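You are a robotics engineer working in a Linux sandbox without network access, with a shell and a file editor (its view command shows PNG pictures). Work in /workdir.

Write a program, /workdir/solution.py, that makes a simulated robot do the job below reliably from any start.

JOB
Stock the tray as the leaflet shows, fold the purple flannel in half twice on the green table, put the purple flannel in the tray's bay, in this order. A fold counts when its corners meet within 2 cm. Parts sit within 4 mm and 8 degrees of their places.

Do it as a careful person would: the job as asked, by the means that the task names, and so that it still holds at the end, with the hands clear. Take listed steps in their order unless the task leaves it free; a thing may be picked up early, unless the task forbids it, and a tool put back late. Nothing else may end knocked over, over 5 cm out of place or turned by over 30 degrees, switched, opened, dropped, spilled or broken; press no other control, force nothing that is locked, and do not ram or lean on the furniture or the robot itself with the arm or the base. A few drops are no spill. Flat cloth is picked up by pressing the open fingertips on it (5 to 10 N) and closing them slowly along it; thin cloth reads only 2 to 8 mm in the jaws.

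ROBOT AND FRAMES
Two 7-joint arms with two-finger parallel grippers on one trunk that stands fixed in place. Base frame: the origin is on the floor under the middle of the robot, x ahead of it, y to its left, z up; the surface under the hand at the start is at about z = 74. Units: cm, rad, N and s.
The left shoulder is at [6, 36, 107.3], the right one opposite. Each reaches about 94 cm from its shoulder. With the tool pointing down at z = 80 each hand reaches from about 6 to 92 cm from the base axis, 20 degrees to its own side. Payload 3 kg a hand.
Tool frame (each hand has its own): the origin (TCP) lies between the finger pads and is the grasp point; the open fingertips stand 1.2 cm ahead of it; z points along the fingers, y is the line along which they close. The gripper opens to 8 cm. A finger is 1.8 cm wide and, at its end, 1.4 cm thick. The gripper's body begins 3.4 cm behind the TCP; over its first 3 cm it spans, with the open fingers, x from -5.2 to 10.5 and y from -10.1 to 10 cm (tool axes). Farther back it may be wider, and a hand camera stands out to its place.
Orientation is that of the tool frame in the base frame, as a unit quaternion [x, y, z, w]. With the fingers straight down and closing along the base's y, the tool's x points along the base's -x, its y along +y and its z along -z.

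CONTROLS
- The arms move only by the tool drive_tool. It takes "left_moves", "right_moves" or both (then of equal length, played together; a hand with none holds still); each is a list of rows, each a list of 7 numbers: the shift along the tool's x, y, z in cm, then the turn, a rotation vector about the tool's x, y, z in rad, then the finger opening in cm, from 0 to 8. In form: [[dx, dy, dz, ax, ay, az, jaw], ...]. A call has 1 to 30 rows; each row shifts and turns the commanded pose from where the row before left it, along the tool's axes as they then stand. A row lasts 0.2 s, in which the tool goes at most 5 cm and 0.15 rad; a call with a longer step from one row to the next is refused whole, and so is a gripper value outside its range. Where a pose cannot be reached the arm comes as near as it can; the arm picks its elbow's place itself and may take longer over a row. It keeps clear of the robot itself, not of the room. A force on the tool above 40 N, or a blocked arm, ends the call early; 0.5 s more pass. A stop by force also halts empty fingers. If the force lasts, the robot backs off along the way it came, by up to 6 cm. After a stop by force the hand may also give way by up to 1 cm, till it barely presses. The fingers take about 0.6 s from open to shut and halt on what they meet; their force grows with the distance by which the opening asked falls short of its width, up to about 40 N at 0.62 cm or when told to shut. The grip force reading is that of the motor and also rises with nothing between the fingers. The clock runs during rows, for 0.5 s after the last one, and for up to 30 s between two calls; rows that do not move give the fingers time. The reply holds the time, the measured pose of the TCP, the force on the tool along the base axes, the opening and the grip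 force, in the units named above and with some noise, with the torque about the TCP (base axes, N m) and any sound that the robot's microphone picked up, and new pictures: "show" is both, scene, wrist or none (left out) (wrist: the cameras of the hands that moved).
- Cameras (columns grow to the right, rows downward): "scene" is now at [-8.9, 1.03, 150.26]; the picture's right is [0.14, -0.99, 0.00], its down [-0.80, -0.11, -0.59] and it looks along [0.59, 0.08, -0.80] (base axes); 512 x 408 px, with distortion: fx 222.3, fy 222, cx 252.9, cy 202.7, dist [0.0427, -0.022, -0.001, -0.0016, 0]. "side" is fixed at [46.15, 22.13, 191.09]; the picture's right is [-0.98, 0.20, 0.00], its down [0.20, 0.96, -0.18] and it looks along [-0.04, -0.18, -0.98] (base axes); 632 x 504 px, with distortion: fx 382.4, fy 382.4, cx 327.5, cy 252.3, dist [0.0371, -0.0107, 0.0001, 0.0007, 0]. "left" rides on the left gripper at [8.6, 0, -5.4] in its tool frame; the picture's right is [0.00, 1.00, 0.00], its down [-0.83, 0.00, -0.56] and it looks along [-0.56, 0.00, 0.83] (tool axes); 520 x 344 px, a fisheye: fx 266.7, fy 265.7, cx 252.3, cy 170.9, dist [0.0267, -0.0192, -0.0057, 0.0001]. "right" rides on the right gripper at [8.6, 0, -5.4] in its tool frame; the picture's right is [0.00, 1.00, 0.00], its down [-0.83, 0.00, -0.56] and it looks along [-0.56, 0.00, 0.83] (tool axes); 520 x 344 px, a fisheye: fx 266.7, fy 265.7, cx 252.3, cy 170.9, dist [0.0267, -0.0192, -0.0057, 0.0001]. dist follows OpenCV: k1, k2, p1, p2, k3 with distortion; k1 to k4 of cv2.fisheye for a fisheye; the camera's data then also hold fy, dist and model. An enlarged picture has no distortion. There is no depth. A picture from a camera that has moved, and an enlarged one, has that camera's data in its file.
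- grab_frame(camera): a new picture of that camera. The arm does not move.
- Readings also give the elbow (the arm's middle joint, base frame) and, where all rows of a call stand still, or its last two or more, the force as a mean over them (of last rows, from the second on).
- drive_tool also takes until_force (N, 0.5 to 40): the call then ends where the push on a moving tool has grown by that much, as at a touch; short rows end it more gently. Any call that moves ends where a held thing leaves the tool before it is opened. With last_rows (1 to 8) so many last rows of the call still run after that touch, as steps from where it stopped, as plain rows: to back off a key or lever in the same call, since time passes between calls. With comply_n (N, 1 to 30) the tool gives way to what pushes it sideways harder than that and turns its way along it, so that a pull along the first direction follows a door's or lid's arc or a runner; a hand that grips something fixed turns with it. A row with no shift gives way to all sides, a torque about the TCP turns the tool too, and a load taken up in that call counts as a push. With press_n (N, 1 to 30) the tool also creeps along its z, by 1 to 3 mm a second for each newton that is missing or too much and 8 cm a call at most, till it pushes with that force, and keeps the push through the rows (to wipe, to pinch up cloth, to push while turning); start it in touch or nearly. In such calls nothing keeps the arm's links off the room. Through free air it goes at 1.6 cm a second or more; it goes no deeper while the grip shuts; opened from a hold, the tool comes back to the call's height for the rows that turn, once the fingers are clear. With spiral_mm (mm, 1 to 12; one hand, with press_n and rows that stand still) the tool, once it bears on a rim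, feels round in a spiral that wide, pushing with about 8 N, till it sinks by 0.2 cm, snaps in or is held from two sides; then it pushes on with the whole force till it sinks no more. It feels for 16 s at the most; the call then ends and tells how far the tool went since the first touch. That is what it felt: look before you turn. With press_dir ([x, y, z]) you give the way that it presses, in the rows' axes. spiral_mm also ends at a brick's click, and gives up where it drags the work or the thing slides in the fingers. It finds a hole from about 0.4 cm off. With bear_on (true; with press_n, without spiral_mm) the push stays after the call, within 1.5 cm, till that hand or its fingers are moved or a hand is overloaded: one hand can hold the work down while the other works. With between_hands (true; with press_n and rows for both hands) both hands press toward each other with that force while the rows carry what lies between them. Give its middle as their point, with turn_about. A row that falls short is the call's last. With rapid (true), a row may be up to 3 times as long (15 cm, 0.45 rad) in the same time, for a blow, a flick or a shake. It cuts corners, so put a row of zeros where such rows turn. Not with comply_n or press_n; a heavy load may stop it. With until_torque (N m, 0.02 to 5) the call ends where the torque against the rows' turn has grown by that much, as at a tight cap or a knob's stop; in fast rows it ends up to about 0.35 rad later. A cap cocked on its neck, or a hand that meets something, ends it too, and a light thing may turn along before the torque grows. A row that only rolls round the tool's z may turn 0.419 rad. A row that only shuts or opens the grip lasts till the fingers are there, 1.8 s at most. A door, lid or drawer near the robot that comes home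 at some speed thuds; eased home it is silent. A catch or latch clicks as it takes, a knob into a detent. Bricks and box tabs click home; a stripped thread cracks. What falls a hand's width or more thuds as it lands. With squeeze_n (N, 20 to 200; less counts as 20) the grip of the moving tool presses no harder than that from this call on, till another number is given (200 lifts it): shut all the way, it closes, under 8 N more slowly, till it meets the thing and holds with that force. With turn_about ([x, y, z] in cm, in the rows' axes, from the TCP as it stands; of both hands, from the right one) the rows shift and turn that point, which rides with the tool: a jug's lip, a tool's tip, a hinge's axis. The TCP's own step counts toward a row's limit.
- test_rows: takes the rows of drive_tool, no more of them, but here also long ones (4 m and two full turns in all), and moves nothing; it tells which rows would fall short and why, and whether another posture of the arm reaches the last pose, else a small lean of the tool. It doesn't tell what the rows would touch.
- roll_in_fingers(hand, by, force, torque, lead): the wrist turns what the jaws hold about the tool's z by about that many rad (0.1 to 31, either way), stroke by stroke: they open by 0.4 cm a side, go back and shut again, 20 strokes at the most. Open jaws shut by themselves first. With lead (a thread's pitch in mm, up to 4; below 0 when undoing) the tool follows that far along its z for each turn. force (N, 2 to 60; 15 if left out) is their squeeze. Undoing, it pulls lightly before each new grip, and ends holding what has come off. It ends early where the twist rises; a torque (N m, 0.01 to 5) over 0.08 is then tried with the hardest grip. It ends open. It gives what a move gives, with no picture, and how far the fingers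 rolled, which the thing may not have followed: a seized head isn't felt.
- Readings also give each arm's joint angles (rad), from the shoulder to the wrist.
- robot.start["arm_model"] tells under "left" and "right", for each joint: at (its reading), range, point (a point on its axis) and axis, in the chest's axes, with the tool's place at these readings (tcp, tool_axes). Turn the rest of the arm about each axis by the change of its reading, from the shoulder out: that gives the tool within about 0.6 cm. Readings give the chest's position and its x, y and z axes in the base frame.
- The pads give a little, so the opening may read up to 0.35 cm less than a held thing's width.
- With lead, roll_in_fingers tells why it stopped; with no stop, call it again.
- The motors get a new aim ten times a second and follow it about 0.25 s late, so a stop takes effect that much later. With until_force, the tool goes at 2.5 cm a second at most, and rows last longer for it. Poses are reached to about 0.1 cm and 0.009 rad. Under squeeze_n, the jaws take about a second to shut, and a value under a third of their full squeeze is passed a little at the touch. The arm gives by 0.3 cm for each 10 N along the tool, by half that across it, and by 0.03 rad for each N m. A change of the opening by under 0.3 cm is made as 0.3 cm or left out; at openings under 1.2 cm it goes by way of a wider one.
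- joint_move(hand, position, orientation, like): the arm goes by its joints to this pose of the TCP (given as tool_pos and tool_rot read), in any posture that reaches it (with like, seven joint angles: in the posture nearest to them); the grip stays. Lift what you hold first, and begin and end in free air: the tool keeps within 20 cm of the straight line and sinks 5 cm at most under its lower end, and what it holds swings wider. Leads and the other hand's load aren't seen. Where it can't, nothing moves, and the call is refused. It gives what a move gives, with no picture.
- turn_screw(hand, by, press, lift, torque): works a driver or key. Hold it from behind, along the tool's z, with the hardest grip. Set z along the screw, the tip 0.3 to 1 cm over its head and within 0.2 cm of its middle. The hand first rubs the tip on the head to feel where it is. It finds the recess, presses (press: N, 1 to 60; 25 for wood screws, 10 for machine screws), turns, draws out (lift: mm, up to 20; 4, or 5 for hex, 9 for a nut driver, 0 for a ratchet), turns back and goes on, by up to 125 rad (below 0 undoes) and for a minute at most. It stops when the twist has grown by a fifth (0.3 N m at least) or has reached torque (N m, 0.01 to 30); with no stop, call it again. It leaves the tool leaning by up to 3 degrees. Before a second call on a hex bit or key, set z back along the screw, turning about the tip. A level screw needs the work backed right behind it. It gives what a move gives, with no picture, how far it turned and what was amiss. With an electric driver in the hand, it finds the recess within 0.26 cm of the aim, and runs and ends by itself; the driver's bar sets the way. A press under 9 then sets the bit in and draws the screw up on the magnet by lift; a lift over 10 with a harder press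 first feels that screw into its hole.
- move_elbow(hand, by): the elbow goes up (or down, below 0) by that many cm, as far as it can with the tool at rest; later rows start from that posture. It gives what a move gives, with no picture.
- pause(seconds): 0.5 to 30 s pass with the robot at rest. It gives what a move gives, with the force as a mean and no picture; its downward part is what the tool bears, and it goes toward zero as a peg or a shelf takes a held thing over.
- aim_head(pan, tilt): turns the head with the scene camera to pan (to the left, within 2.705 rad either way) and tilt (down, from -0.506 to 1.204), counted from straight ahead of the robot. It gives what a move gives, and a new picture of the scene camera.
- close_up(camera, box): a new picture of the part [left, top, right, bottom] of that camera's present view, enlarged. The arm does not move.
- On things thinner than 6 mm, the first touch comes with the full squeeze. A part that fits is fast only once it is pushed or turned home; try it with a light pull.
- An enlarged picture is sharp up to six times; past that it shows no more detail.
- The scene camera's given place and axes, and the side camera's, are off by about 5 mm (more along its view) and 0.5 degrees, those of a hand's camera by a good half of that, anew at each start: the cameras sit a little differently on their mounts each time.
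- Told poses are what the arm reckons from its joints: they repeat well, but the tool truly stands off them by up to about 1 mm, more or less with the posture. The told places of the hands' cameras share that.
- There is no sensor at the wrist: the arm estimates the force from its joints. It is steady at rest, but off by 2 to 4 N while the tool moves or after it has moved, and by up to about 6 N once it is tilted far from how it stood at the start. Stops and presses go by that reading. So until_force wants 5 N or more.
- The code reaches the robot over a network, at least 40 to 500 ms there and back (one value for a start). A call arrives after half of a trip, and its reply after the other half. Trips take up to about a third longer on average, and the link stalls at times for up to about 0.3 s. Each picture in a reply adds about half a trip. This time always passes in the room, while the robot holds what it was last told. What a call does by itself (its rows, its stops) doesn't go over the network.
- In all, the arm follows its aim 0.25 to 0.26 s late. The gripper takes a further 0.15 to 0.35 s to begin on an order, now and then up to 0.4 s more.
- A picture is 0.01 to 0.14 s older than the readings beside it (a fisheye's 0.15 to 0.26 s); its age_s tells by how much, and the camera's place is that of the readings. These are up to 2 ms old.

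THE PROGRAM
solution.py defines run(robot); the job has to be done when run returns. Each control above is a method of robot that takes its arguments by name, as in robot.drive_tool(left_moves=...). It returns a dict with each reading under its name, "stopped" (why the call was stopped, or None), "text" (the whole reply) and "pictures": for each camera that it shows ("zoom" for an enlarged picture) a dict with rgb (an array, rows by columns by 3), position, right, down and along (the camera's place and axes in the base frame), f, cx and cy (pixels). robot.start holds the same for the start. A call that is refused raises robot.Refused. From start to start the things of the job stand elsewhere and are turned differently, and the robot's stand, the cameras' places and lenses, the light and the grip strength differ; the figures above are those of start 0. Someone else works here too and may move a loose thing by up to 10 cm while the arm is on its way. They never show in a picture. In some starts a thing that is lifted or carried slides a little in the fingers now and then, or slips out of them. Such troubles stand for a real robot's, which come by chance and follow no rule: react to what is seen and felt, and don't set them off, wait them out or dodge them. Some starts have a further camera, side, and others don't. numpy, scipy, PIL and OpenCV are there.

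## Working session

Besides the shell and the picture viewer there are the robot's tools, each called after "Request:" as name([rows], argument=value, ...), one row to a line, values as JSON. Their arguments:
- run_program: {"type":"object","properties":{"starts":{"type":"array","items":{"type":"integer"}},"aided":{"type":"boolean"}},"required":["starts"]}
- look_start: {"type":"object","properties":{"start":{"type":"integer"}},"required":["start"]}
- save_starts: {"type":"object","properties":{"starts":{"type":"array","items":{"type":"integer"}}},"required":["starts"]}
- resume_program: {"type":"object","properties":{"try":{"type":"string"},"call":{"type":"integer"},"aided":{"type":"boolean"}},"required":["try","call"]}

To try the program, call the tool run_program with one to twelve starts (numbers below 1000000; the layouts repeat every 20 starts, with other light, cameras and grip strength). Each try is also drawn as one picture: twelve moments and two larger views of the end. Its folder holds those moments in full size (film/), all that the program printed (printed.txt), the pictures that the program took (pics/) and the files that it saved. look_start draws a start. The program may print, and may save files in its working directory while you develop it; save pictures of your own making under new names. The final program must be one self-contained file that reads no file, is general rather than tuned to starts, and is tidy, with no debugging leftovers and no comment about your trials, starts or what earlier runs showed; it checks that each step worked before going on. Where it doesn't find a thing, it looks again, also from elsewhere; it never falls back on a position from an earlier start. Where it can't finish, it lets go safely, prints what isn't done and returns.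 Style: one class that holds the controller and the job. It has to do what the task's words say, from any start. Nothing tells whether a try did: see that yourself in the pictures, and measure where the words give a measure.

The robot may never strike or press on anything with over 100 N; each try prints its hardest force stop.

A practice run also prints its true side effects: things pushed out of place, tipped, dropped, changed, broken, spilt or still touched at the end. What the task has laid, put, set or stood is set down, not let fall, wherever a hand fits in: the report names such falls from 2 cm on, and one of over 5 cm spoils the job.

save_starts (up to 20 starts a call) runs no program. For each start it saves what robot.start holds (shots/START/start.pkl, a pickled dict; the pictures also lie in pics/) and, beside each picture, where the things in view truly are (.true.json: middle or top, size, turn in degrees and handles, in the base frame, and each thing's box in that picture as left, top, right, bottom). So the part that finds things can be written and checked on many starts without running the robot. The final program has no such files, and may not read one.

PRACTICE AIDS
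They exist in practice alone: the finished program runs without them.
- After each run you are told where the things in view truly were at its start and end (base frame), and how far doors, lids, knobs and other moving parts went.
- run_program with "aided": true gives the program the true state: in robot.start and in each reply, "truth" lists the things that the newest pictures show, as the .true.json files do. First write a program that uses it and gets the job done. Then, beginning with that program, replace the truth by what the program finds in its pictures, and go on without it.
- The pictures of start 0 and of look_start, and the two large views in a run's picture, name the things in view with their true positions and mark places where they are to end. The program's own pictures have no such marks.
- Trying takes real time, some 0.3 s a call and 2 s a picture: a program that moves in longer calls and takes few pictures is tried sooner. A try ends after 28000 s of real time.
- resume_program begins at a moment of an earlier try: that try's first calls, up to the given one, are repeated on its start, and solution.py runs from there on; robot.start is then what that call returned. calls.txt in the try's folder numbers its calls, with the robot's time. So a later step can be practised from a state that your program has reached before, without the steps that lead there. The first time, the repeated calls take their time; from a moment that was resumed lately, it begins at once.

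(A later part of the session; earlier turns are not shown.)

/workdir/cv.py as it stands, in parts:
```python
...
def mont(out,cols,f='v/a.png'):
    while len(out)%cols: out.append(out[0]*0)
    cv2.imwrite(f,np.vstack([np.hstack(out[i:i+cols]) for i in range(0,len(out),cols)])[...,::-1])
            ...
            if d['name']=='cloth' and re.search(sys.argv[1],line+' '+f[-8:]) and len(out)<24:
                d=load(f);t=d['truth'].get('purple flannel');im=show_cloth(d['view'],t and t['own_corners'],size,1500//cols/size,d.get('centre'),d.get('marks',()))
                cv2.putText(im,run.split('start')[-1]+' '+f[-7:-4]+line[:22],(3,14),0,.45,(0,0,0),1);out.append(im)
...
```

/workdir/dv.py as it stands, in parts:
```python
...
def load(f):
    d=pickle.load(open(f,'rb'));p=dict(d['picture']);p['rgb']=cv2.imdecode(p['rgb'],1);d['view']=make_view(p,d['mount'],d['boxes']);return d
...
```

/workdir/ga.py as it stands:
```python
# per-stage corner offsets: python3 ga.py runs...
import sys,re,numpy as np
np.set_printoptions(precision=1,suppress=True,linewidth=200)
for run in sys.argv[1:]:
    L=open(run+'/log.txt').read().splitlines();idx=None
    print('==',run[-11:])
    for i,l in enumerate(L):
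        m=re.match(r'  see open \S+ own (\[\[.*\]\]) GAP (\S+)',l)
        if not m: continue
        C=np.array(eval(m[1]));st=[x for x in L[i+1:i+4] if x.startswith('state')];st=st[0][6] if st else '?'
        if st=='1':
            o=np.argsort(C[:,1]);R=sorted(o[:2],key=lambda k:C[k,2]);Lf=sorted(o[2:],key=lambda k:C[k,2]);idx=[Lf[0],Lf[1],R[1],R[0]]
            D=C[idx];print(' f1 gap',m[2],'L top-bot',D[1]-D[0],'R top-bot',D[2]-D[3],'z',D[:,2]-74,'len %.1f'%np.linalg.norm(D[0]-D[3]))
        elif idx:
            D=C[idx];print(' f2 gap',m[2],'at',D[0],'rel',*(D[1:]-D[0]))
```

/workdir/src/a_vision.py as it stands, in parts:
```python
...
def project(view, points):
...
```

```bash
cd /workdir; python3 ga.py runs/040_start* | grep -v f1 | cut -c1-200; grep -h "^state 2" runs/040*/log.txt | grep -v "beyond 2[0-9]" | cut -c1-100; python3 - <<'E'
from dv import *
from cv import mont
out=[]
for run in ('127','130','132','137','140','141'):
    n=0
    for f in sorted(glob.glob('runs/041_start%s/d*.pkl'%run)):
        d=pickle.load(open(f,'rb'))
        if d.get('tag')=='close' and n<2:
            n+=1;d=load(f);v=d['view'];C=np.array(d['truth']['purple flannel']['own_corners'])[d['order']]
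            P=project(v,C);c=P.mean(0)+(0,25);h=75;S=375
            M=np.array([[S/2/h,0,S/2-c[0]*S/2/h],[0,S/2/h,S/2-c[1]*S/2/h]]);im=cv2.warpAffine(v.rgb,M,(S,S),flags=cv2.INTER_CUBIC)
            im=np.uint8(255*np.clip(im/np.percentile(im,90),0,1)**.8)
            for i,p in enumerate(P@M[:,:2].T+M[:,2]): cv2.putText(im,str(i+1),tuple(int(x) for x in p+(-3,3)),0,.35,(0,255,0),1)
            cv2.putText(im,run+' '+f[-7:-4],(3,14),0,.45,(255,255,0),1);out.append(im)
mont(out,4)
E
```

```text
== 40_start121
 f2 gap 1.40 at [49.2  0.8 74.3] rel [-0.4 -0.4  0.5] [-0.3  1.   2.2] [-0.4 -0.3  2.2]
 f2 gap 1.55 at [ 76.9 -12.1  74.3] rel [0.5 0.4 0.5] [ 0.3 -0.8  2.3] [0.7 0.7 2.2]
 f2 gap 2.42 at [75.9 14.  74.9] rel [0.8 0.1 0.5] [ 0.4 -1.6  2.3] [1.6 0.5 1.8]
== 40_start122
 f2 gap 1.04 at [39.9  4.2 74.3] rel [0.3 0.3 0.5] [0.  1.  1.6] [0.3 0.  2.5]
 f2 gap 1.02 at [ 68.5 -11.3  74.3] rel [-0.1 -0.4  0.5] [ 0.2 -1.   1.6] [-0.3 -0.2  2.4]
 f2 gap 2.52 at [67.4 11.1 75.1] rel [0.  1.6 0.3] [0.4 1.3 1.3] [0.3 2.5 2.4]
== 40_start123
 f2 gap 1.78 at [36.8  6.7 74.3] rel [-1.   0.3  0.1] [-1.1  1.4  2. ] [-0.8  0.   2.1]
 f2 gap 1.78 at [61.  -6.8 74.3] rel [ 1.1 -0.4  0.1] [ 1.1 -1.4  2. ] [1.  0.2 2. ]
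 f2 gap 4.44 at [60.9 16.3 75.7] rel [ 1.5  2.7 -0.8] [1.9 1.6 1.2] [2.3 3.8 0.9]
== 40_start124
 f2 gap 1.58 at [36.9  6.5 74.3] rel [0.2 0.2 0.5] [0.5 1.5 0.9] [-0.1  0.4  1.9]
 f2 gap 1.36 at [62.  -6.9 74.3] rel [-0.1  0.   0.6] [-0.5 -1.2  0.9] [ 0.3 -0.1  2. ]
 f2 gap 1.70 at [61.  18.5 74.9] rel [-0.1 -0.2  0.5] [ 0.1 -1.5  0.7] [ 1.3 -0.3  2. ]
== 40_start126
 f2 gap 1.70 at [39.3  5.6 74.3] rel [-0.2  0.2  0.7] [0.  1.7 2.5] [0.2 0.4 2.3]
 f2 gap 1.60 at [67.5 -6.4 74.3] rel [ 0.2 -0.2  0.7] [-0.1 -1.6  2.4] [-0.1 -0.2  2.3]
 f2 gap 3.31 at [66.9 21.1 74.9] rel [ 0.5 -0.8  0.6] [ 0.3 -3.3  1.9] [ 0.5 -1.7  2.1]
== 40_start128
 f2 gap 1.53 at [40.2 -3.4 74.3] rel [-0.6 -0.9  0. ] [-0.4  0.4  0.7] [0.2 0.4 2.4]
 f2 gap 1.79 at [ 68.  -21.7  74.3] rel [0.5 1.  0. ] [ 0.4 -0.5  0.7] [-0.3 -0.6  2.3]
 f2 gap 1.77 at [66.6  1.8 75.5] rel [ 0.7 -0.7 -0.5] [0.6 0.  0.4] [0.2 1.  1.7]
== 40_start131
 f2 gap 0.91 at [44.5 -5.3 74.3] rel [0.6 0.6 0.1] [-0.1  0.9  0.7] [0.2 0.7 1.9]
 f2 gap 1.00 at [ 73.7 -21.2  74.3] rel [-0.5 -0.6  0.1] [ 0.1 -1.   0.6] [-0.3 -0.9  1.9]
 f2 gap 1.61 at [72.5  1.2 75.2] rel [-0.5  1.3  0.2] [0.1 1.2 0.7] [-0.2  1.6  1.7]
== 40_start134
 f2 gap 0.98 at [39.5 -7.5 74.3] rel [0.1 0.2 0.5] [-0.3  0.7  1.6] [ 0.1 -0.2  2.1]
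 f2 gap 1.30 at [ 66.6 -23.   74.3] rel [0.  0.  0.6] [ 0.4 -0.5  1.6] [0.3 0.8 2.1]
 f2 gap 1.61 at [67.4  2.8 74.9] rel [-0.3 -0.4  0.5] [ 0.  -1.3  1.5] [0.2 0.3 2. ]
== 40_start135
 f2 gap 1.90 at [ 37.5 -11.2  74.3] rel [0.2 0.4 0.4] [0.  1.9 1.2] [1.4 1.  1.6]
 f2 gap 1.70 at [ 62.2 -26.9  74.3] rel [ 0.  -0.2  0.5] [ 0.  -1.7  1.1] [-1.  -0.7  1.7]
 f2 gap 3.41 at [62.7 -0.4 74.9] rel [-0.6 -0.9  0.1] [-0.3 -3.4  0.2] [-0.7 -2.2  1.3]
== 040_start97
 f2 gap 1.34 at [38.8 -2.8 74.3] rel [ 0.4 -0.2  0.6] [0.4 0.9 2.4] [-0.2 -0.3  2.3]
 f2 gap 1.39 at [ 67.4 -17.1  74.3] rel [-0.4  0.3  0.6] [-0.4 -0.7  2.3] [0.3 0.5 2.3]
 f2 gap 2.06 at [67.2  8.7 74.9] rel [-0.2  0.4  0.6] [ 0.  -1.4  2. ] [1.  0.4 1.9]
== 040_start98
== 040_start99
 f2 gap 1.91 at [40.9 -1.3 74.5] rel [0.8 0.3 0.4] [ 0.2  1.9 -0.2] [0.3 0.7 1.4]
 f2 gap 2.12 at [ 68.6 -15.   74.5] rel [-0.7 -0.5  0.4] [ 0.3 -2.1 -0.2] [-0.2 -1.   1.4]
 f2 gap 3.71 at [67.5 10.6 75.1] rel [-0.4 -0.6  0.3] [-0.3 -3.7 -0.2] [ 0.  -2.3  1.2]
state 2 t 555.3 area 258 [16.49 17.07] fill 0.92 beyond -1.5 [ 0.03 -6.99] 179
state 2 t 1022.5 area 234 [15.97 15.67] fill 0.94 beyond -0.9 [ 0.03 -8.71] -177
state 2 t 938.0 area 240 [16.08 16.11] fill 0.93 beyond -0.6 [ 0.1  -8.42] -178
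state 2 t 518.1 area 250 [15.91 16.79] fill 0.94 beyond -1.3 [-0.07 -6.9 ] 178
state 2 t 679.3 area 262 [16.   17.67] fill 0.93 beyond -0.1 [-0.64 -6.49] -175
state 2 t 833.7 area 243 [15.44 16.13] fill 0.97 beyond 18.8 [-13.73 -28.07] -1
state 2 t 888.6 area 230 [15.48 15.52] fill 0.96 beyond -0.7 [-0.3  -8.88] 179
state 2 t 850.9 area 241 [15.52 15.93] fill 0.97 beyond 19.9 [-13.8  -29.25] 0
state 2 t 911.7 area 235 [15.94 15.4 ] fill 0.96 beyond -0.8 [ 0.19 -8.8 ] -179
state 2 t 583.6 area 244 [15.84 16.36] fill 0.94 beyond -0.9 [ 0.26 -8.14] 179
state 2 t 497.9 area 266 [15.71 17.45] fill 0.97 beyond -1.1 [ 0.24 -7.4 ] 179
state 2 t 594.6 area 248 [16.15 16.32] fill 0.94 beyond -0.5 [-0.27 -8.15] -173
state 2 t 524.4 area 257 [15.69 17.72] fill 0.93 beyond -0.9 [ 0.04 -6.74] 179
```

View /workdir/v/a.png

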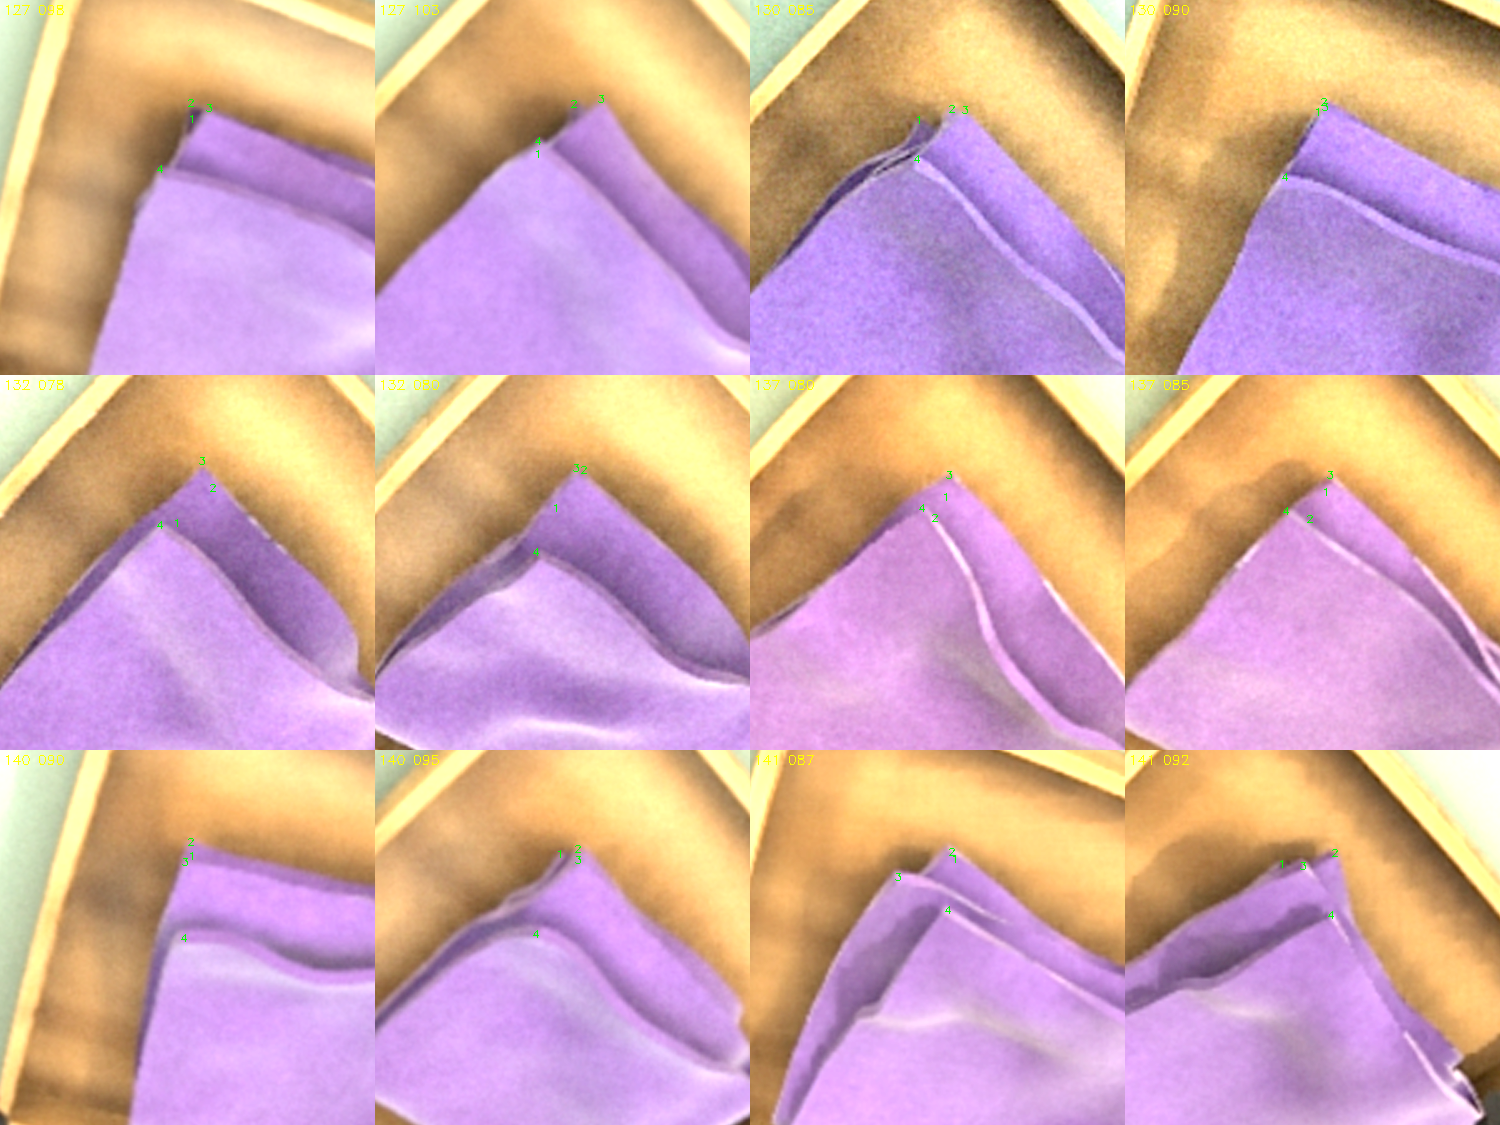

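```bash
cd /workdir; for s in 125 133 136 138 139; do echo "== $s"; grep -E "^(pink|soap|dish|tumbler|black|yellow|green) t|^state|^TRIAL" runs/041_start$s/log.txt | awk '{ if ($1=="state") printf "s%s@%d/%s ", $2,$4,$6; else if ($1=="TRIAL") printf "TRIAL "; else printf "%s@%d ", $1,$3}'; echo; done; awk '/^black t/{f=1} f' runs/041_start125/log.txt | head -75 | cut -c1-150
```

```text
== 125
yellow@33 black@69 pink@78 green@104 yellow@141 black@172 pink@191 black@219 yellow@305 black@330 black@408 black@495 black@608 
== 133
yellow@30 black@62 pink@92 green@115 yellow@154 black@182 pink@214 yellow@238 yellow@274 yellow@335 yellow@361 yellow@445 yellow@516 yellow@530 tumbler@568 dish@590 dish@656 
== 136
yellow@32 black@63 pink@88 green@121 yellow@144 green@173 yellow@198 tumbler@224 tumbler@248 dish@269 soap@292 s0@392/321 s0@420/566 s0@447/571 s0@496/879 s0@548/900 s1@601/460 s2@628/235 s2@646/236 TRIAL s2@694/241 s0@723/250 s0@759/414 s0@783/426 s0@813/437 
== 138
yellow@32 black@66 pink@92 green@122 yellow@157 black@183 tumbler@216 dish@239 soap@261 s0@347/330 s0@373/574 s0@400/594 s0@451/787 s1@503/404 s2@528/206 s0@561/421 s0@586/426 s0@619/427 s0@665/470 s0@700/372 s0@727/479 s0@777/460 s0@823/889 
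== 139
yellow@31 black@70 pink@105 green@134 green@156 tumbler@189 dish@212 soap@236 s0@313/340 s0@338/506 s0@364/550 s0@419/822 s1@470/423 s2@495/224 s0@530/242 s0@547/243 s0@580/237 s0@608/241 s0@626/241 s0@644/243 s0@670/249 s0@690/250 s0@720/380 s0@745/379 s0@773/459 s0@803/459 s0@833/463 
black t 69.9
  no plan
  sight black 0.76 E[-0.03 -0.1   0.  ] y30 t0/0
  no plan
  sight black 0.77 E[-0.01 -0.13  0.  ] y30 t0/0
pink t 78.4
  plan cost 2.5 pitch -22 yaw -38 spot [45.27 56.95 74.  ] tilt 0
  sight pink 0.83 E[-0.04 -0.09  0.  ] y-1 t0/0
  plan cost 2.6 pitch -22 yaw -40 spot [45.27 56.95 74.  ] tilt 0
  sight pink 0.84 E[-0.02 -0.09  0.  ] y-1 t0/0
  held 0.73 0.88 0.88 dev [ 0.01 -0.05 -0.12][ 0.  0. -1.] E[ 0.01 -0.09  0.1 ] y1 t0/0
  grip 2.6 40.0
  held 0.80 0.75 0.50 dev [-0.03 -0.04  0.02][ 0.  0. -1.] E[ 0.05  0.   -0.04] y-1 t0/0
  down (0, 0) above -0.04 [1.2, -1.0, 0.1]
  sight pink 0.77 E[-0.02 -0.04  0.  ] y-61 t0/0
  check [ 12.79 -19.91  -0.6 ] turn -0.3 doubt 180
green t 104.0
  plan cost 2.2 pitch 0 yaw 39 place yaw 30
  sight green 0.84 E[-0.05 -0.03  0.  ] y2 t0/0
  plan cost 2.8 pitch 0 yaw -180 place yaw 60
  sight green 0.79 E[-0.08 -0.05  0.  ] y-1 t0/0
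  held 0.75 0.70 0.70 dev [-0.02  0.03  0.  ][-0.  0.  1.] E[-0.1  -0.06  0.11] y-2 t0/0
  label turn -1 doubt 2 E[-0.16 -0.05  0.  ] y-2 t0/0
  grip 2.58 39.9
  held 0.66 0.81 0.64 dev [ 0.13  0.01 -0.07][ 0.  0. -1.] E[-0.02 -0.08  0.14] y-2 t1/0
  tray 0.93 E[ 0.08 -0.01  0.  ] y0 t0/0
  down (0, 0) above 0.14 [-0.5, 0.0, -0.8]
  tray 0.94 E[ 0.1  -0.01  0.  ] y0 t0/0
  sight green 0.89 E[-0.02 -0.01  0.  ] y-0 t0/0
  check [ 0.03 -0.06  0.  ] turn 1.3 doubt 2
yellow t 141.6
  plan cost 1.2 pitch 0 yaw -30 place yaw -30
  sight yellow 0.77 E[-0.05 -0.1   0.  ] y-1 t0/0
  plan cost 1.2 pitch 0 yaw -89 place yaw 30
  sight yellow 0.72 E[-0.07 -0.15  0.  ] y0 t0/0
  held 0.61 0.85 0.80 dev [ 0.    0.08 -0.15][-0.  0.  1.] E[-0.03 -0.03  0.2 ] y-0 t0/0
  label turn 1 doubt 2 E[-0.02 -0.19  0.  ] y1 t0/0
  grip 2.6 39.9
  held 0.65 0.82 0.55 dev [ 0.14 -0.02 -0.18][-0. -0.  2.] E[-0.05 -0.11  0.21] y-1 t0/1
  tray 0.96 E[0.1  0.04 0.  ] y0 t0/0
  down (0, 0) above 0.22 [1.7, 1.2, -0.2]
  tray 0.97 E[0.09 0.04 0.  ] y0 t0/0
  sight yellow 0.83 E[ 0.02 -0.07  0.  ] y2 t0/0
  check [ 0.01 -0.13  0.  ] turn 3.1 doubt 3
black t 172.0
  plan cost 1.3 pitch -22 yaw -19 spot [55.52 14.89 74.6 ] tilt 0
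  sight black 0.76 E[-0.01 -0.15  0.  ] y30 t0/0
  plan cost 1.1 pitch -22 yaw -20 spot [55.52 14.89 74.6 ] tilt 0
  sight black 0.76 E[ 0.01 -0.14  0.  ] y30 t0/0
  held 0.79 0.68 0.40 dev [ 0.06  0.07 -0.05][-0. -0. -0.] E[-0.03 -0.09  0.04] y30 t0/0
  grip 2.58 40.0
  STOP stopped in row 7 (left hand): the held thing left the tool; the commanded pose is now the measured one
  LOST 0.0
  sight black 0.92 E[ 0.   -0.2  -0.07] y0 t90/90
  check [12.83  0.49  0.73] turn -0.0 doubt 0
pink t 191.7
  plan cost 1.4 pitch 0 yaw -30 place yaw -30
  sight pink 0.79 E[-0.   -0.08  0.  ] y3 t0/0
  plan cost 1.5 pitch 0 yaw 34 place yaw -30
  sight pink 0.77 E[ 0.04 -0.05  0.  ] y1 t0/0
  held 0.66 0.84 0.86 dev [ 0.12  0.02 -0.19][ 0. -0. -1.] E[-0.09 -0.11  0.24] y2 t0/0
  label turn -0 doubt 2 E[0.07 0.01 0.  ] y1 t0/0
  grip 2.6 39.5
  held 0.65 0.86 0.67 dev [ 0.1  -0.05 -0.22][ 0.  0. -1.] E[-0.15 -0.01  0.27] y1 t0/0
  tray 0.92 E[ 0.08 -0.02  0.  ] y0 t0/0
  down (0, 0) above 0.28 [-0.3, 0.2, 1.2]
  tray 0.93 E[ 0.07 -0.04  0.  ] y0 t0/0
  sight pink 0.82 E[-0.   -0.13  0.  ] y-2 t0/0
  check [-0.11  0.1   0.  ] turn -2.8 doubt 2
black t 219.0
  no plan
  sight black 0.89 E[ 0.01 -0.16 -0.07] y-0 t90/90
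  no plan
  sight black 0.93 E[-0.02 -0.19 -0.07] y-0 t90/90
  aside yellow
```

```bash
cd /workdir; awk '/^black t 219/{f=1} f' runs/041_start125/log.txt | grep -v "held\|tray\|down\|grip\|label" | head -90 | cut -c1-130; python3 dv.py runs/041_start125 'sight black 0.[89].*t90' 4
```

```text
black t 219.0
  no plan
  sight black 0.89 E[ 0.01 -0.16 -0.07] y-0 t90/90
  no plan
  sight black 0.93 E[-0.02 -0.19 -0.07] y-0 t90/90
  aside yellow
  plan cost 1.0 pitch 0 yaw -20 spot [55.51 14.81 74.6 ] tilt 0
  sight yellow 0.80 E[ 0.07 -0.11  0.  ] y-1 t0/0
  plan cost 0.9 pitch 0 yaw -20 spot [55.51 14.81 74.6 ] tilt 0
  sight yellow 0.82 E[ 0.02 -0.11  0.  ] y-3 t0/0
  sight yellow 0.65 E[-0.04 -0.08  0.  ] y-1 t0/0
  check [-8.15 22.24  0.  ] turn 1.5 doubt 3
  plan cost 27.5 pitch 115 yaw -71 spot [ 38.63 -18.56  75.33] tilt 90
  sight black 0.89 E[ 0.19 -0.28 -0.07] y1 t90/90
  plan cost 27.4 pitch 115 yaw -70 spot [ 38.63 -18.56  75.33] tilt 90
  sight black 0.89 E[ 0.19 -0.25 -0.07] y1 t90/90
  SHORT [13.76 36.42] [array([ 38.06, -17.58,  78.69])]
  untangle left [2.854, -1.333, -1.525, 1.815, -1.199, 1.777, -2.032] [ 1.03  0.3   0.    2.    0.    1.2  -3.16]
  SHORT [20.68 35.82] [array([ 38.06, -17.58,  78.69])]
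  SHORT [20.3  36.72] [array([ 37.95, -17.31,  78.68])]
  untangle left [2.859, -0.878, -1.557, 1.658, -0.782, 1.765, -2.215] [ 1.03  0.3   0.    2.    0.    1.2  -3.17]
  SHORT [33.01 36.72] [array([ 37.95, -17.31,  78.68])]
  SHORT [29.01 38.29] [array([ 38.34, -17.63,  78.8 ])]
  SHORT [11.12  0.77] [array([ 44.5 ,  -5.78, 119.54])]
  untangle left [2.857, -0.799, -1.623, 1.674, -0.716, 1.696, -2.262] [ 1.03  0.3   0.    2.    0.    1.2  -3.2 ]
  SHORT [32.35 38.41] [array([ 38.34, -17.63,  78.8 ])]
  SHORT [34.23 38.39] [array([ 38.36, -17.82,  76.57])]
  SHORT [33.81 37.53] [array([ 38.36, -17.82,  75.07])]
  SHORT [7.18 0.  ] [array([ 46.4 ,  -7.36, 113.22])]
  SHORT [ 23.15 147.04] [array([ 39.34, -19.74,  88.62])]
  untangle left [2.861, -0.887, -1.613, 1.682, -0.789, 1.684, -2.239] [1.03 0.3  0.   2.   0.   1.2  0.  ]
  sight black 0.60 E[-50.72  12.14  -0.07] y121 t90/90
  check [25.63 45.07  0.73] turn -0.0 doubt 0
yellow t 305.2
  plan cost 1.2 pitch 0 yaw -38 place yaw -40
  sight yellow 0.80 E[-0.04 -0.05  0.  ] y-0 t0/0
  sight yellow 0.83 E[-0.07 -0.08  0.  ] y-1 t0/0
  check [-0.09  0.08  0.  ] turn -1.2 doubt 2
black t 330.0
  plan cost 22.3 pitch 90 yaw -89 spot [ 38.63 -18.56  75.33] tilt 90
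  not seen black 0.50
survey soap 0.74 E[-0.06 -0.09  0.  ] y3 t0/0
survey black 0.53 E[-14.83  93.75   2.6 ] y-150 t0/90
survey dish 0.76 E[ 0.01 -0.14  0.  ] y0 t0/0
survey tumbler 0.81 E[ 0.11 -0.14  0.  ] y0 t0/0
  plan cost 1.1 pitch 0 yaw 0 place yaw -30
  not seen black 0.53
survey soap 0.74 E[ 0.01 -0.04  0.  ] y0 t0/0
survey black 0.66 E[-16.41  60.62   4.8 ] y-149 t0/90
survey dish 0.77 E[ 0.01 -0.14  0.  ] y0 t0/0
survey tumbler 0.83 E[ 0.11 -0.14  0.  ] y0 t0/0
  plan cost 6.1 pitch 0 yaw 20 place yaw 20
  not seen black 0.40
survey soap 0.74 E[ 0.01 -0.04  0.  ] y0 t0/0
survey black 0.50 E[-14.76  93.81   2.6 ] y-150 t0/90
survey dish 0.78 E[ 0.01 -0.14  0.  ] y0 t0/0
survey tumbler 0.82 E[ 0.11 -0.14  0.  ] y0 t0/0
  plan cost 1.1 pitch 0 yaw 0 place yaw -30
  sight black 0.57 E[-11.86  98.2   -0.07] y119 t90/90
  plan cost 2.9 pitch -68 yaw 89 spot [36.2  56.92 74.  ] tilt 0
  sight black 0.63 E[  4.36 103.61  -0.07] y-99 t90/90
  no plan
  sight black 0.59 E[ 15.52 122.33  -0.07] y-102 t90/90
  no plan
  SHORT [20.94 33.13] [array([ 84.76, 100.36,  89.9 ])]
  untangle left [-0.443, 1.323, -0.456, 0.466, 0.51, 1.21, -0.34] [-0.69  0.3   0.    2.    0.    1.2  -0.94]
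  SHORT [20.93 32.67] [array([ 84.76, 100.36,  89.9 ])]
  sight black 0.58 E[  2.24 109.63  -0.07] y73 t90/90
black t 408.2
  no plan
  not seen black 0.54
survey soap 0.74 E[-0.  -0.1  0. ] y1 t0/0
survey black 0.54 E[-11.72  93.02  -0.07] y-12 t90/90
survey dish 0.77 E[ 0.   -0.14  0.  ] y0 t0/0
survey tumbler 0.82 E[ 0.12 -0.14  0.  ] y0 t0/0
  plan cost 2.8 pitch -68 yaw -42 spot [36.2  56.92 74.  ] tilt 0
  sight black 0.65 E[-13.38 107.54  -0.07] y64 t90/90
  plan cost 2.7 pitch -68 yaw 34 spot [36.2  56.92 74.  ] tilt 0
  not seen black 0.53
survey soap 0.76 E[ 0.01 -0.04  0.  ] y-0 t0/0
survey black 0.66 E[-16.41  60.62   4.8 ] y-150 t0/90
survey dish 0.77 E[ 0.01 -0.14  0.  ] y0 t0/0
survey tumbler 0.82 E[ 0.11 -0.14  0.  ] y0 t0/0
  plan cost 6.4 pitch 0 yaw 20 place yaw 20
  not seen black 0.41
survey soap 0.77 E[-0.02 -0.09  0.  ] y2 t0/0
survey black 0.51 E[-14.81  93.76   2.6 ] y-150 t0/90
survey dish 0.77 E[ 0.   -0.14  0.  ] y0 t0/0
survey tumbler 0.83 E[ 0.11 -0.14  0.  ] y0 t0/0
  plan cost 1.1 pitch 0 yaw 0 place yaw -30
d030.pkl   sight black 0.92 E[ 0.   -0.2  -0.07] y0 t90/90
d038.pkl   sight black 0.89 E[ 0.01 -0.16 -0.07] y-0 t90/90
d039.pkl   sight black 0.93 E[-0.02 -0.19 -0.07] y-0 t90/90
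d045.pkl   sight black 0.89 E[ 0.19 -0.28 -0.07] y1 t90/90
```

View /workdir/v/a.png

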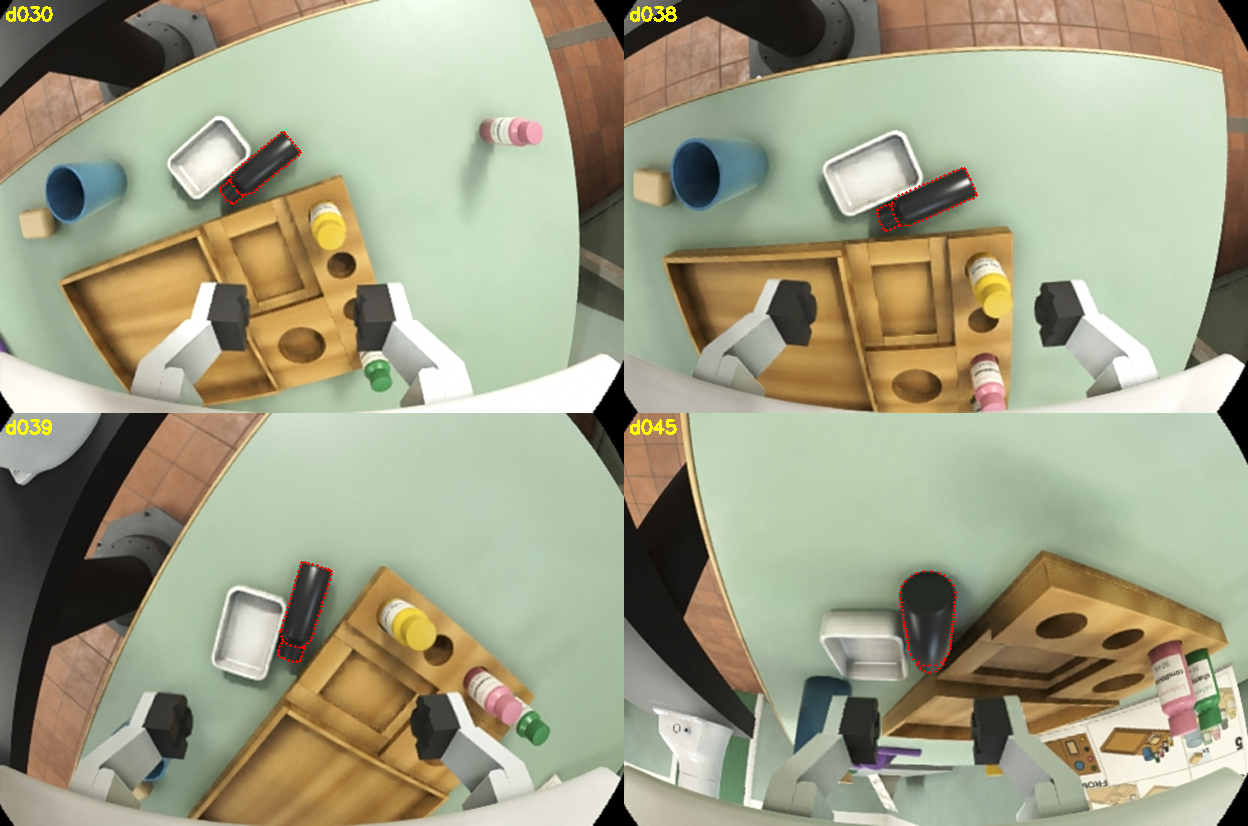

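```bash
cd /workdir; awk '/^yellow t 154/{f=1} /^tumbler/{f=0} f' runs/041_start133/log.txt | grep -v "label" | head -150 | cut -c1-130 | awk 'NR<16 || NR>40'
```

```text
yellow t 154.2
  plan cost 1.4 pitch 0 yaw -139 place yaw 40
  sight yellow 0.76 E[0.03 0.02 0.  ] y-1 t0/0
  plan cost 1.6 pitch 0 yaw 63 place yaw -40
  sight yellow 0.75 E[ 0.09 -0.05  0.  ] y1 t0/0
  held 0.67 0.70 0.75 dev [ 0.   -0.03 -0.15][ 0. -3.  1.] E[ 0.1  -0.05  0.05] y-0 t3/0
  grip 2.6 34.8
  STOP stopped in row 12 (left hand): the held thing left the tool; the commanded pose is now the measured one
  LOST 0.0
  sight yellow 0.73 E[-0.37 -0.21  0.63] y-176 t90/74
  check [-4.67  8.92  2.93] turn 0.0 doubt 0
black t 182.5
  plan cost 3.2 pitch 0 yaw -50 place yaw -50
  sight black 0.80 E[-0.   -0.04  0.  ] y-0 t0/0
  plan cost 3.5 pitch 0 yaw 130 place yaw -70
  no plan
  sight yellow 0.85 E[-0.1   0.    0.55] y125 t75/76
  SHORT [0.88 0.  ] [array([48.27, 32.01, 80.75])]
  slide [-0.62 -1.69] down 0.89 [0.4, -0.2, 2.4]
  no plan
  sight yellow 0.83 E[-0.09 -0.12  0.55] y125 t75/76
  no plan
  sight yellow 0.86 E[-0.06 -0.01  0.55] y125 t75/76
yellow t 274.6
  no plan
  sight yellow 0.83 E[-0.29 -0.01  1.38] y-126 t66/76
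  plan cost 8.8 pitch -78 yaw -90 spot [40.28 56.96 74.  ] tilt 0
  sight yellow 0.79 E[-0.13 -0.93  0.65] y-167 t105/76
  plan cost 28.2 pitch -90 yaw 88 spot [43.74 58.96 75.33] tilt 90
  sight yellow 0.82 E[ 0.03 -0.88  0.56] y154 t76/76
  plan cost 33.7 pitch -115 yaw -93 spot [54.05 12.87 75.93] tilt 90
  sight yellow 0.65 E[ 0.03  0.01 -0.07] y-172 t90/76
  no plan
  sight yellow 0.75 E[0.11 2.94 2.82] y90 t14/76
  plan cost 6.2 pitch 0 yaw 79 spot [50.59 14.87 74.6 ] tilt 0
  sight yellow 0.85 E[-0.02 -0.54  0.79] y-170 t78/76
  plan cost 27.2 pitch -115 yaw -93 spot [43.74 58.96 75.33] tilt 90
  sight yellow 0.82 E[-0.09 -0.22  0.79] y-169 t78/76
  held 0.76 0.94 0.46 dev [-0.07 -0.03  0.25][ 0.  2. -0.] E[-0.07 -0.04  0.52] y-170 t76/76
  grip 2.54 34.8
  held 0.85 0.84 0.82 dev [-0.19 -0.08  0.37][0. 1. 1.] E[ 0.1 -0.1  0.3] y-133 t89/88
  down (0, 0) above 0.32 [1.0, 0.4, 3.9]
  sight yellow 0.84 E[ 0.09 -0.08  0.03] y180 t90/90
  check [ -1.6  -21.99   0.73] turn 0.0 doubt 0
yellow t 335.8
  plan cost 3.4 pitch -78 yaw 31 spot [40.28 56.96 74.  ] tilt 0
  sight yellow 0.84 E[ 0.08 -0.03  0.03] y180 t90/90
  plan cost 3.2 pitch -78 yaw 31 spot [40.28 56.96 74.  ] tilt 0
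  sight yellow 0.84 E[0.08 0.   0.03] y-180 t90/90
  held 0.90 0.92 0.65 dev [ 0.18 -0.04 -0.25][0. 0. 0.] E[-0.13 -0.13  0.16] y-165 t89/90
  grip 2.56 34.7
  held 0.92 0.71 0.65 dev [ 0.12 -0.04 -0.17][-0.  2.  0.] E[ 0.1  -0.06  0.12] y-146 t2/1
  down (0, 0) above 0.12 [1.2, -0.3, 3.2]
  sight yellow 0.82 E[0.02 0.01 0.  ] y-140 t0/0
  check [  1.81 -19.95  -0.6 ] turn 36.2 doubt 64
yellow t 361.6
  plan cost 1.5 pitch 0 yaw 6 place yaw -30
  sight yellow 0.77 E[0.01 0.   0.  ] y74 t0/0
  plan cost 1.7 pitch 0 yaw -80 place yaw 30
  sight yellow 0.85 E[-0.06  0.01  0.  ] y-0 t0/0
  plan cost 2.2 pitch 0 yaw -144 place yaw 40
  sight yellow 0.80 E[-0.05  0.06  0.  ] y1 t0/0
  held 0.70 0.67 0.69 dev [-0.01 -0.02 -0.15][-0.  1.  2.] E[-0.09  0.07  0.11] y-0 t1/0
  grip 2.62 35.3
  held 0.68 0.41 0.58 dev [-0.23 -0.05 -0.59][ 0. 14. -1.] E[0.47 0.28 2.62] y-2 t14/1
  tray 0.92 E[0.32 0.16 0.  ] y1 t0/0
  down (0, 0) above 2.84 [-1.9, -0.3, 2.6]
  down (-0.13, 0) above 2.77 [-1.1, 1.3, 4.0]
  down (0.13, 0) above 2.77 [0.7, 0.4, 3.8]
  held 0.69 0.60 0.64 dev [ 0.14  0.01 -0.3 ][-0. -0.  2.] E[ 0.1  -0.04  2.98] y-3 t1/4
  tray 0.91 E[0.2  0.07 0.  ] y0 t0/0
  SHORT [0.66 0.27] [array([42.47, 37.25, 81.31])]
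  down (0, 0) above 2.99 [-0.9, 0.3, 7.8]
  down (0, 0.13) above 2.94 [-0.4, -1.2, 4.4]
  down (0, -0.13) above 2.90 [2.2, -0.4, 3.4]
  down (-0.26, 0) above 2.81 [-1.2, 0.3, 5.5]
  down (0.26, 0) above 2.76 [1.3, 1.2, 0.0]
  held 0.67 0.70 0.69 dev [0.26 0.01 0.01][-0. -0. -1.] E[-0.04 -0.13  2.67] y-4 t0/3
  tray 0.89 E[0.23 0.09 0.  ] y0 t0/0
  down (0, 0) above 2.64 [-1.2, -0.9, 5.4]
  down (-0.15, 0.2) above 2.63 [-1.2, -5.0, 2.7]
  down (-0.15, -0.2) above 2.59 [0.6, -2.5, 2.4]
  down (0.15, 0.2) above 2.55 [-0.2, -0.6, 3.3]
  down (0.15, -0.2) above 2.54 [-0.1, 1.8, 1.8]
  STOP stopped in row 12 (left hand): the force on the tool passed its limit at 44 N (the readings are from after the
  held 0.60 0.35 0.39 dev [-0.03  0.02  0.04][-0. -2. -1.] E[ 1.46 -0.62  1.4 ] y10 t2/36
  held 0.52 0.40 0.42 dev [-0.23 -0.    0.24][ 0. -1.  5.] E[ 1.86 -0.97  1.16] y4 t2/47
  down (0, 0) above -0.60 [0.6, -0.2, 1.8]
  sight yellow 0.55 E[ 2.19 -0.35 -2.17] y179 t90/90
  check [-4.43 20.08  1.33] turn -0.0 doubt 0
yellow t 445.4
  plan cost 4.2 pitch -78 yaw 154 spot [40.28 56.96 74.  ] tilt 0
  not seen yellow 0.49
survey dish 0.93 E[ 0.27 -0.1   0.  ] y0 t0/0
survey tumbler 0.83 E[ 0.12 -0.05  0.  ] y0 t0/0
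survey soap 0.68 E[0.27 0.06 0.  ] y1 t0/0
  sight yellow 0.91 E[-1.62  0.64 -0.51] y-18 t126/90
  plan cost 25.2 pitch 90 yaw -43 spot [ 45.88 -28.11  75.33] tilt 90
  sight yellow 0.55 E[-2.62  1.21  1.3 ] y25 t0/90
  plan cost 2.0 pitch 0 yaw -30 place yaw -26
  sight yellow 0.58 E[ 1.72 -0.57 -2.17] y-180 t90/90
  no plan
  sight yellow 0.64 E[ 0.55 -0.43 -2.17] y-178 t90/90
  no plan
  sight yellow 0.60 E[ 0.28 -0.79 -2.17] y-178 t90/90
  no plan
  sight yellow 0.66 E[-2.78  1.13  1.3 ] y25 t0/90
  plan cost 1.9 pitch 0 yaw -30 place yaw -26
  sight yellow 0.55 E[ 1.85 -0.63 -2.17] y-180 t90/90
  no plan
  sight yellow 0.60 E[-2.16  1.75  1.3 ] y25 t0/90
  plan cost 2.0 pitch 0 yaw -30 place yaw -26
  sight yellow 0.57 E[ 1.71 -0.71 -2.17] y-0 t90/90
yellow t 516.0
  no plan
  sight yellow 0.59 E[ 0.73 -0.19 -2.17] y180 t90/90
  no plan
  sight yellow 0.62 E[-2.14  1.84  1.3 ] y25 t0/90
  plan cost 2.0 pitch 0 yaw -30 place yaw -26
  sight yellow 0.58 E[ 1.69 -0.74 -2.17] y-180 t90/90
yellow t 530.3
  no plan
  sight yellow 0.62 E[ 0.75 -0.17 -2.17] y180 t90/90
  no plan
  sight yellow 0.61 E[-2.13  1.84  1.3 ] y25 t0/90
```

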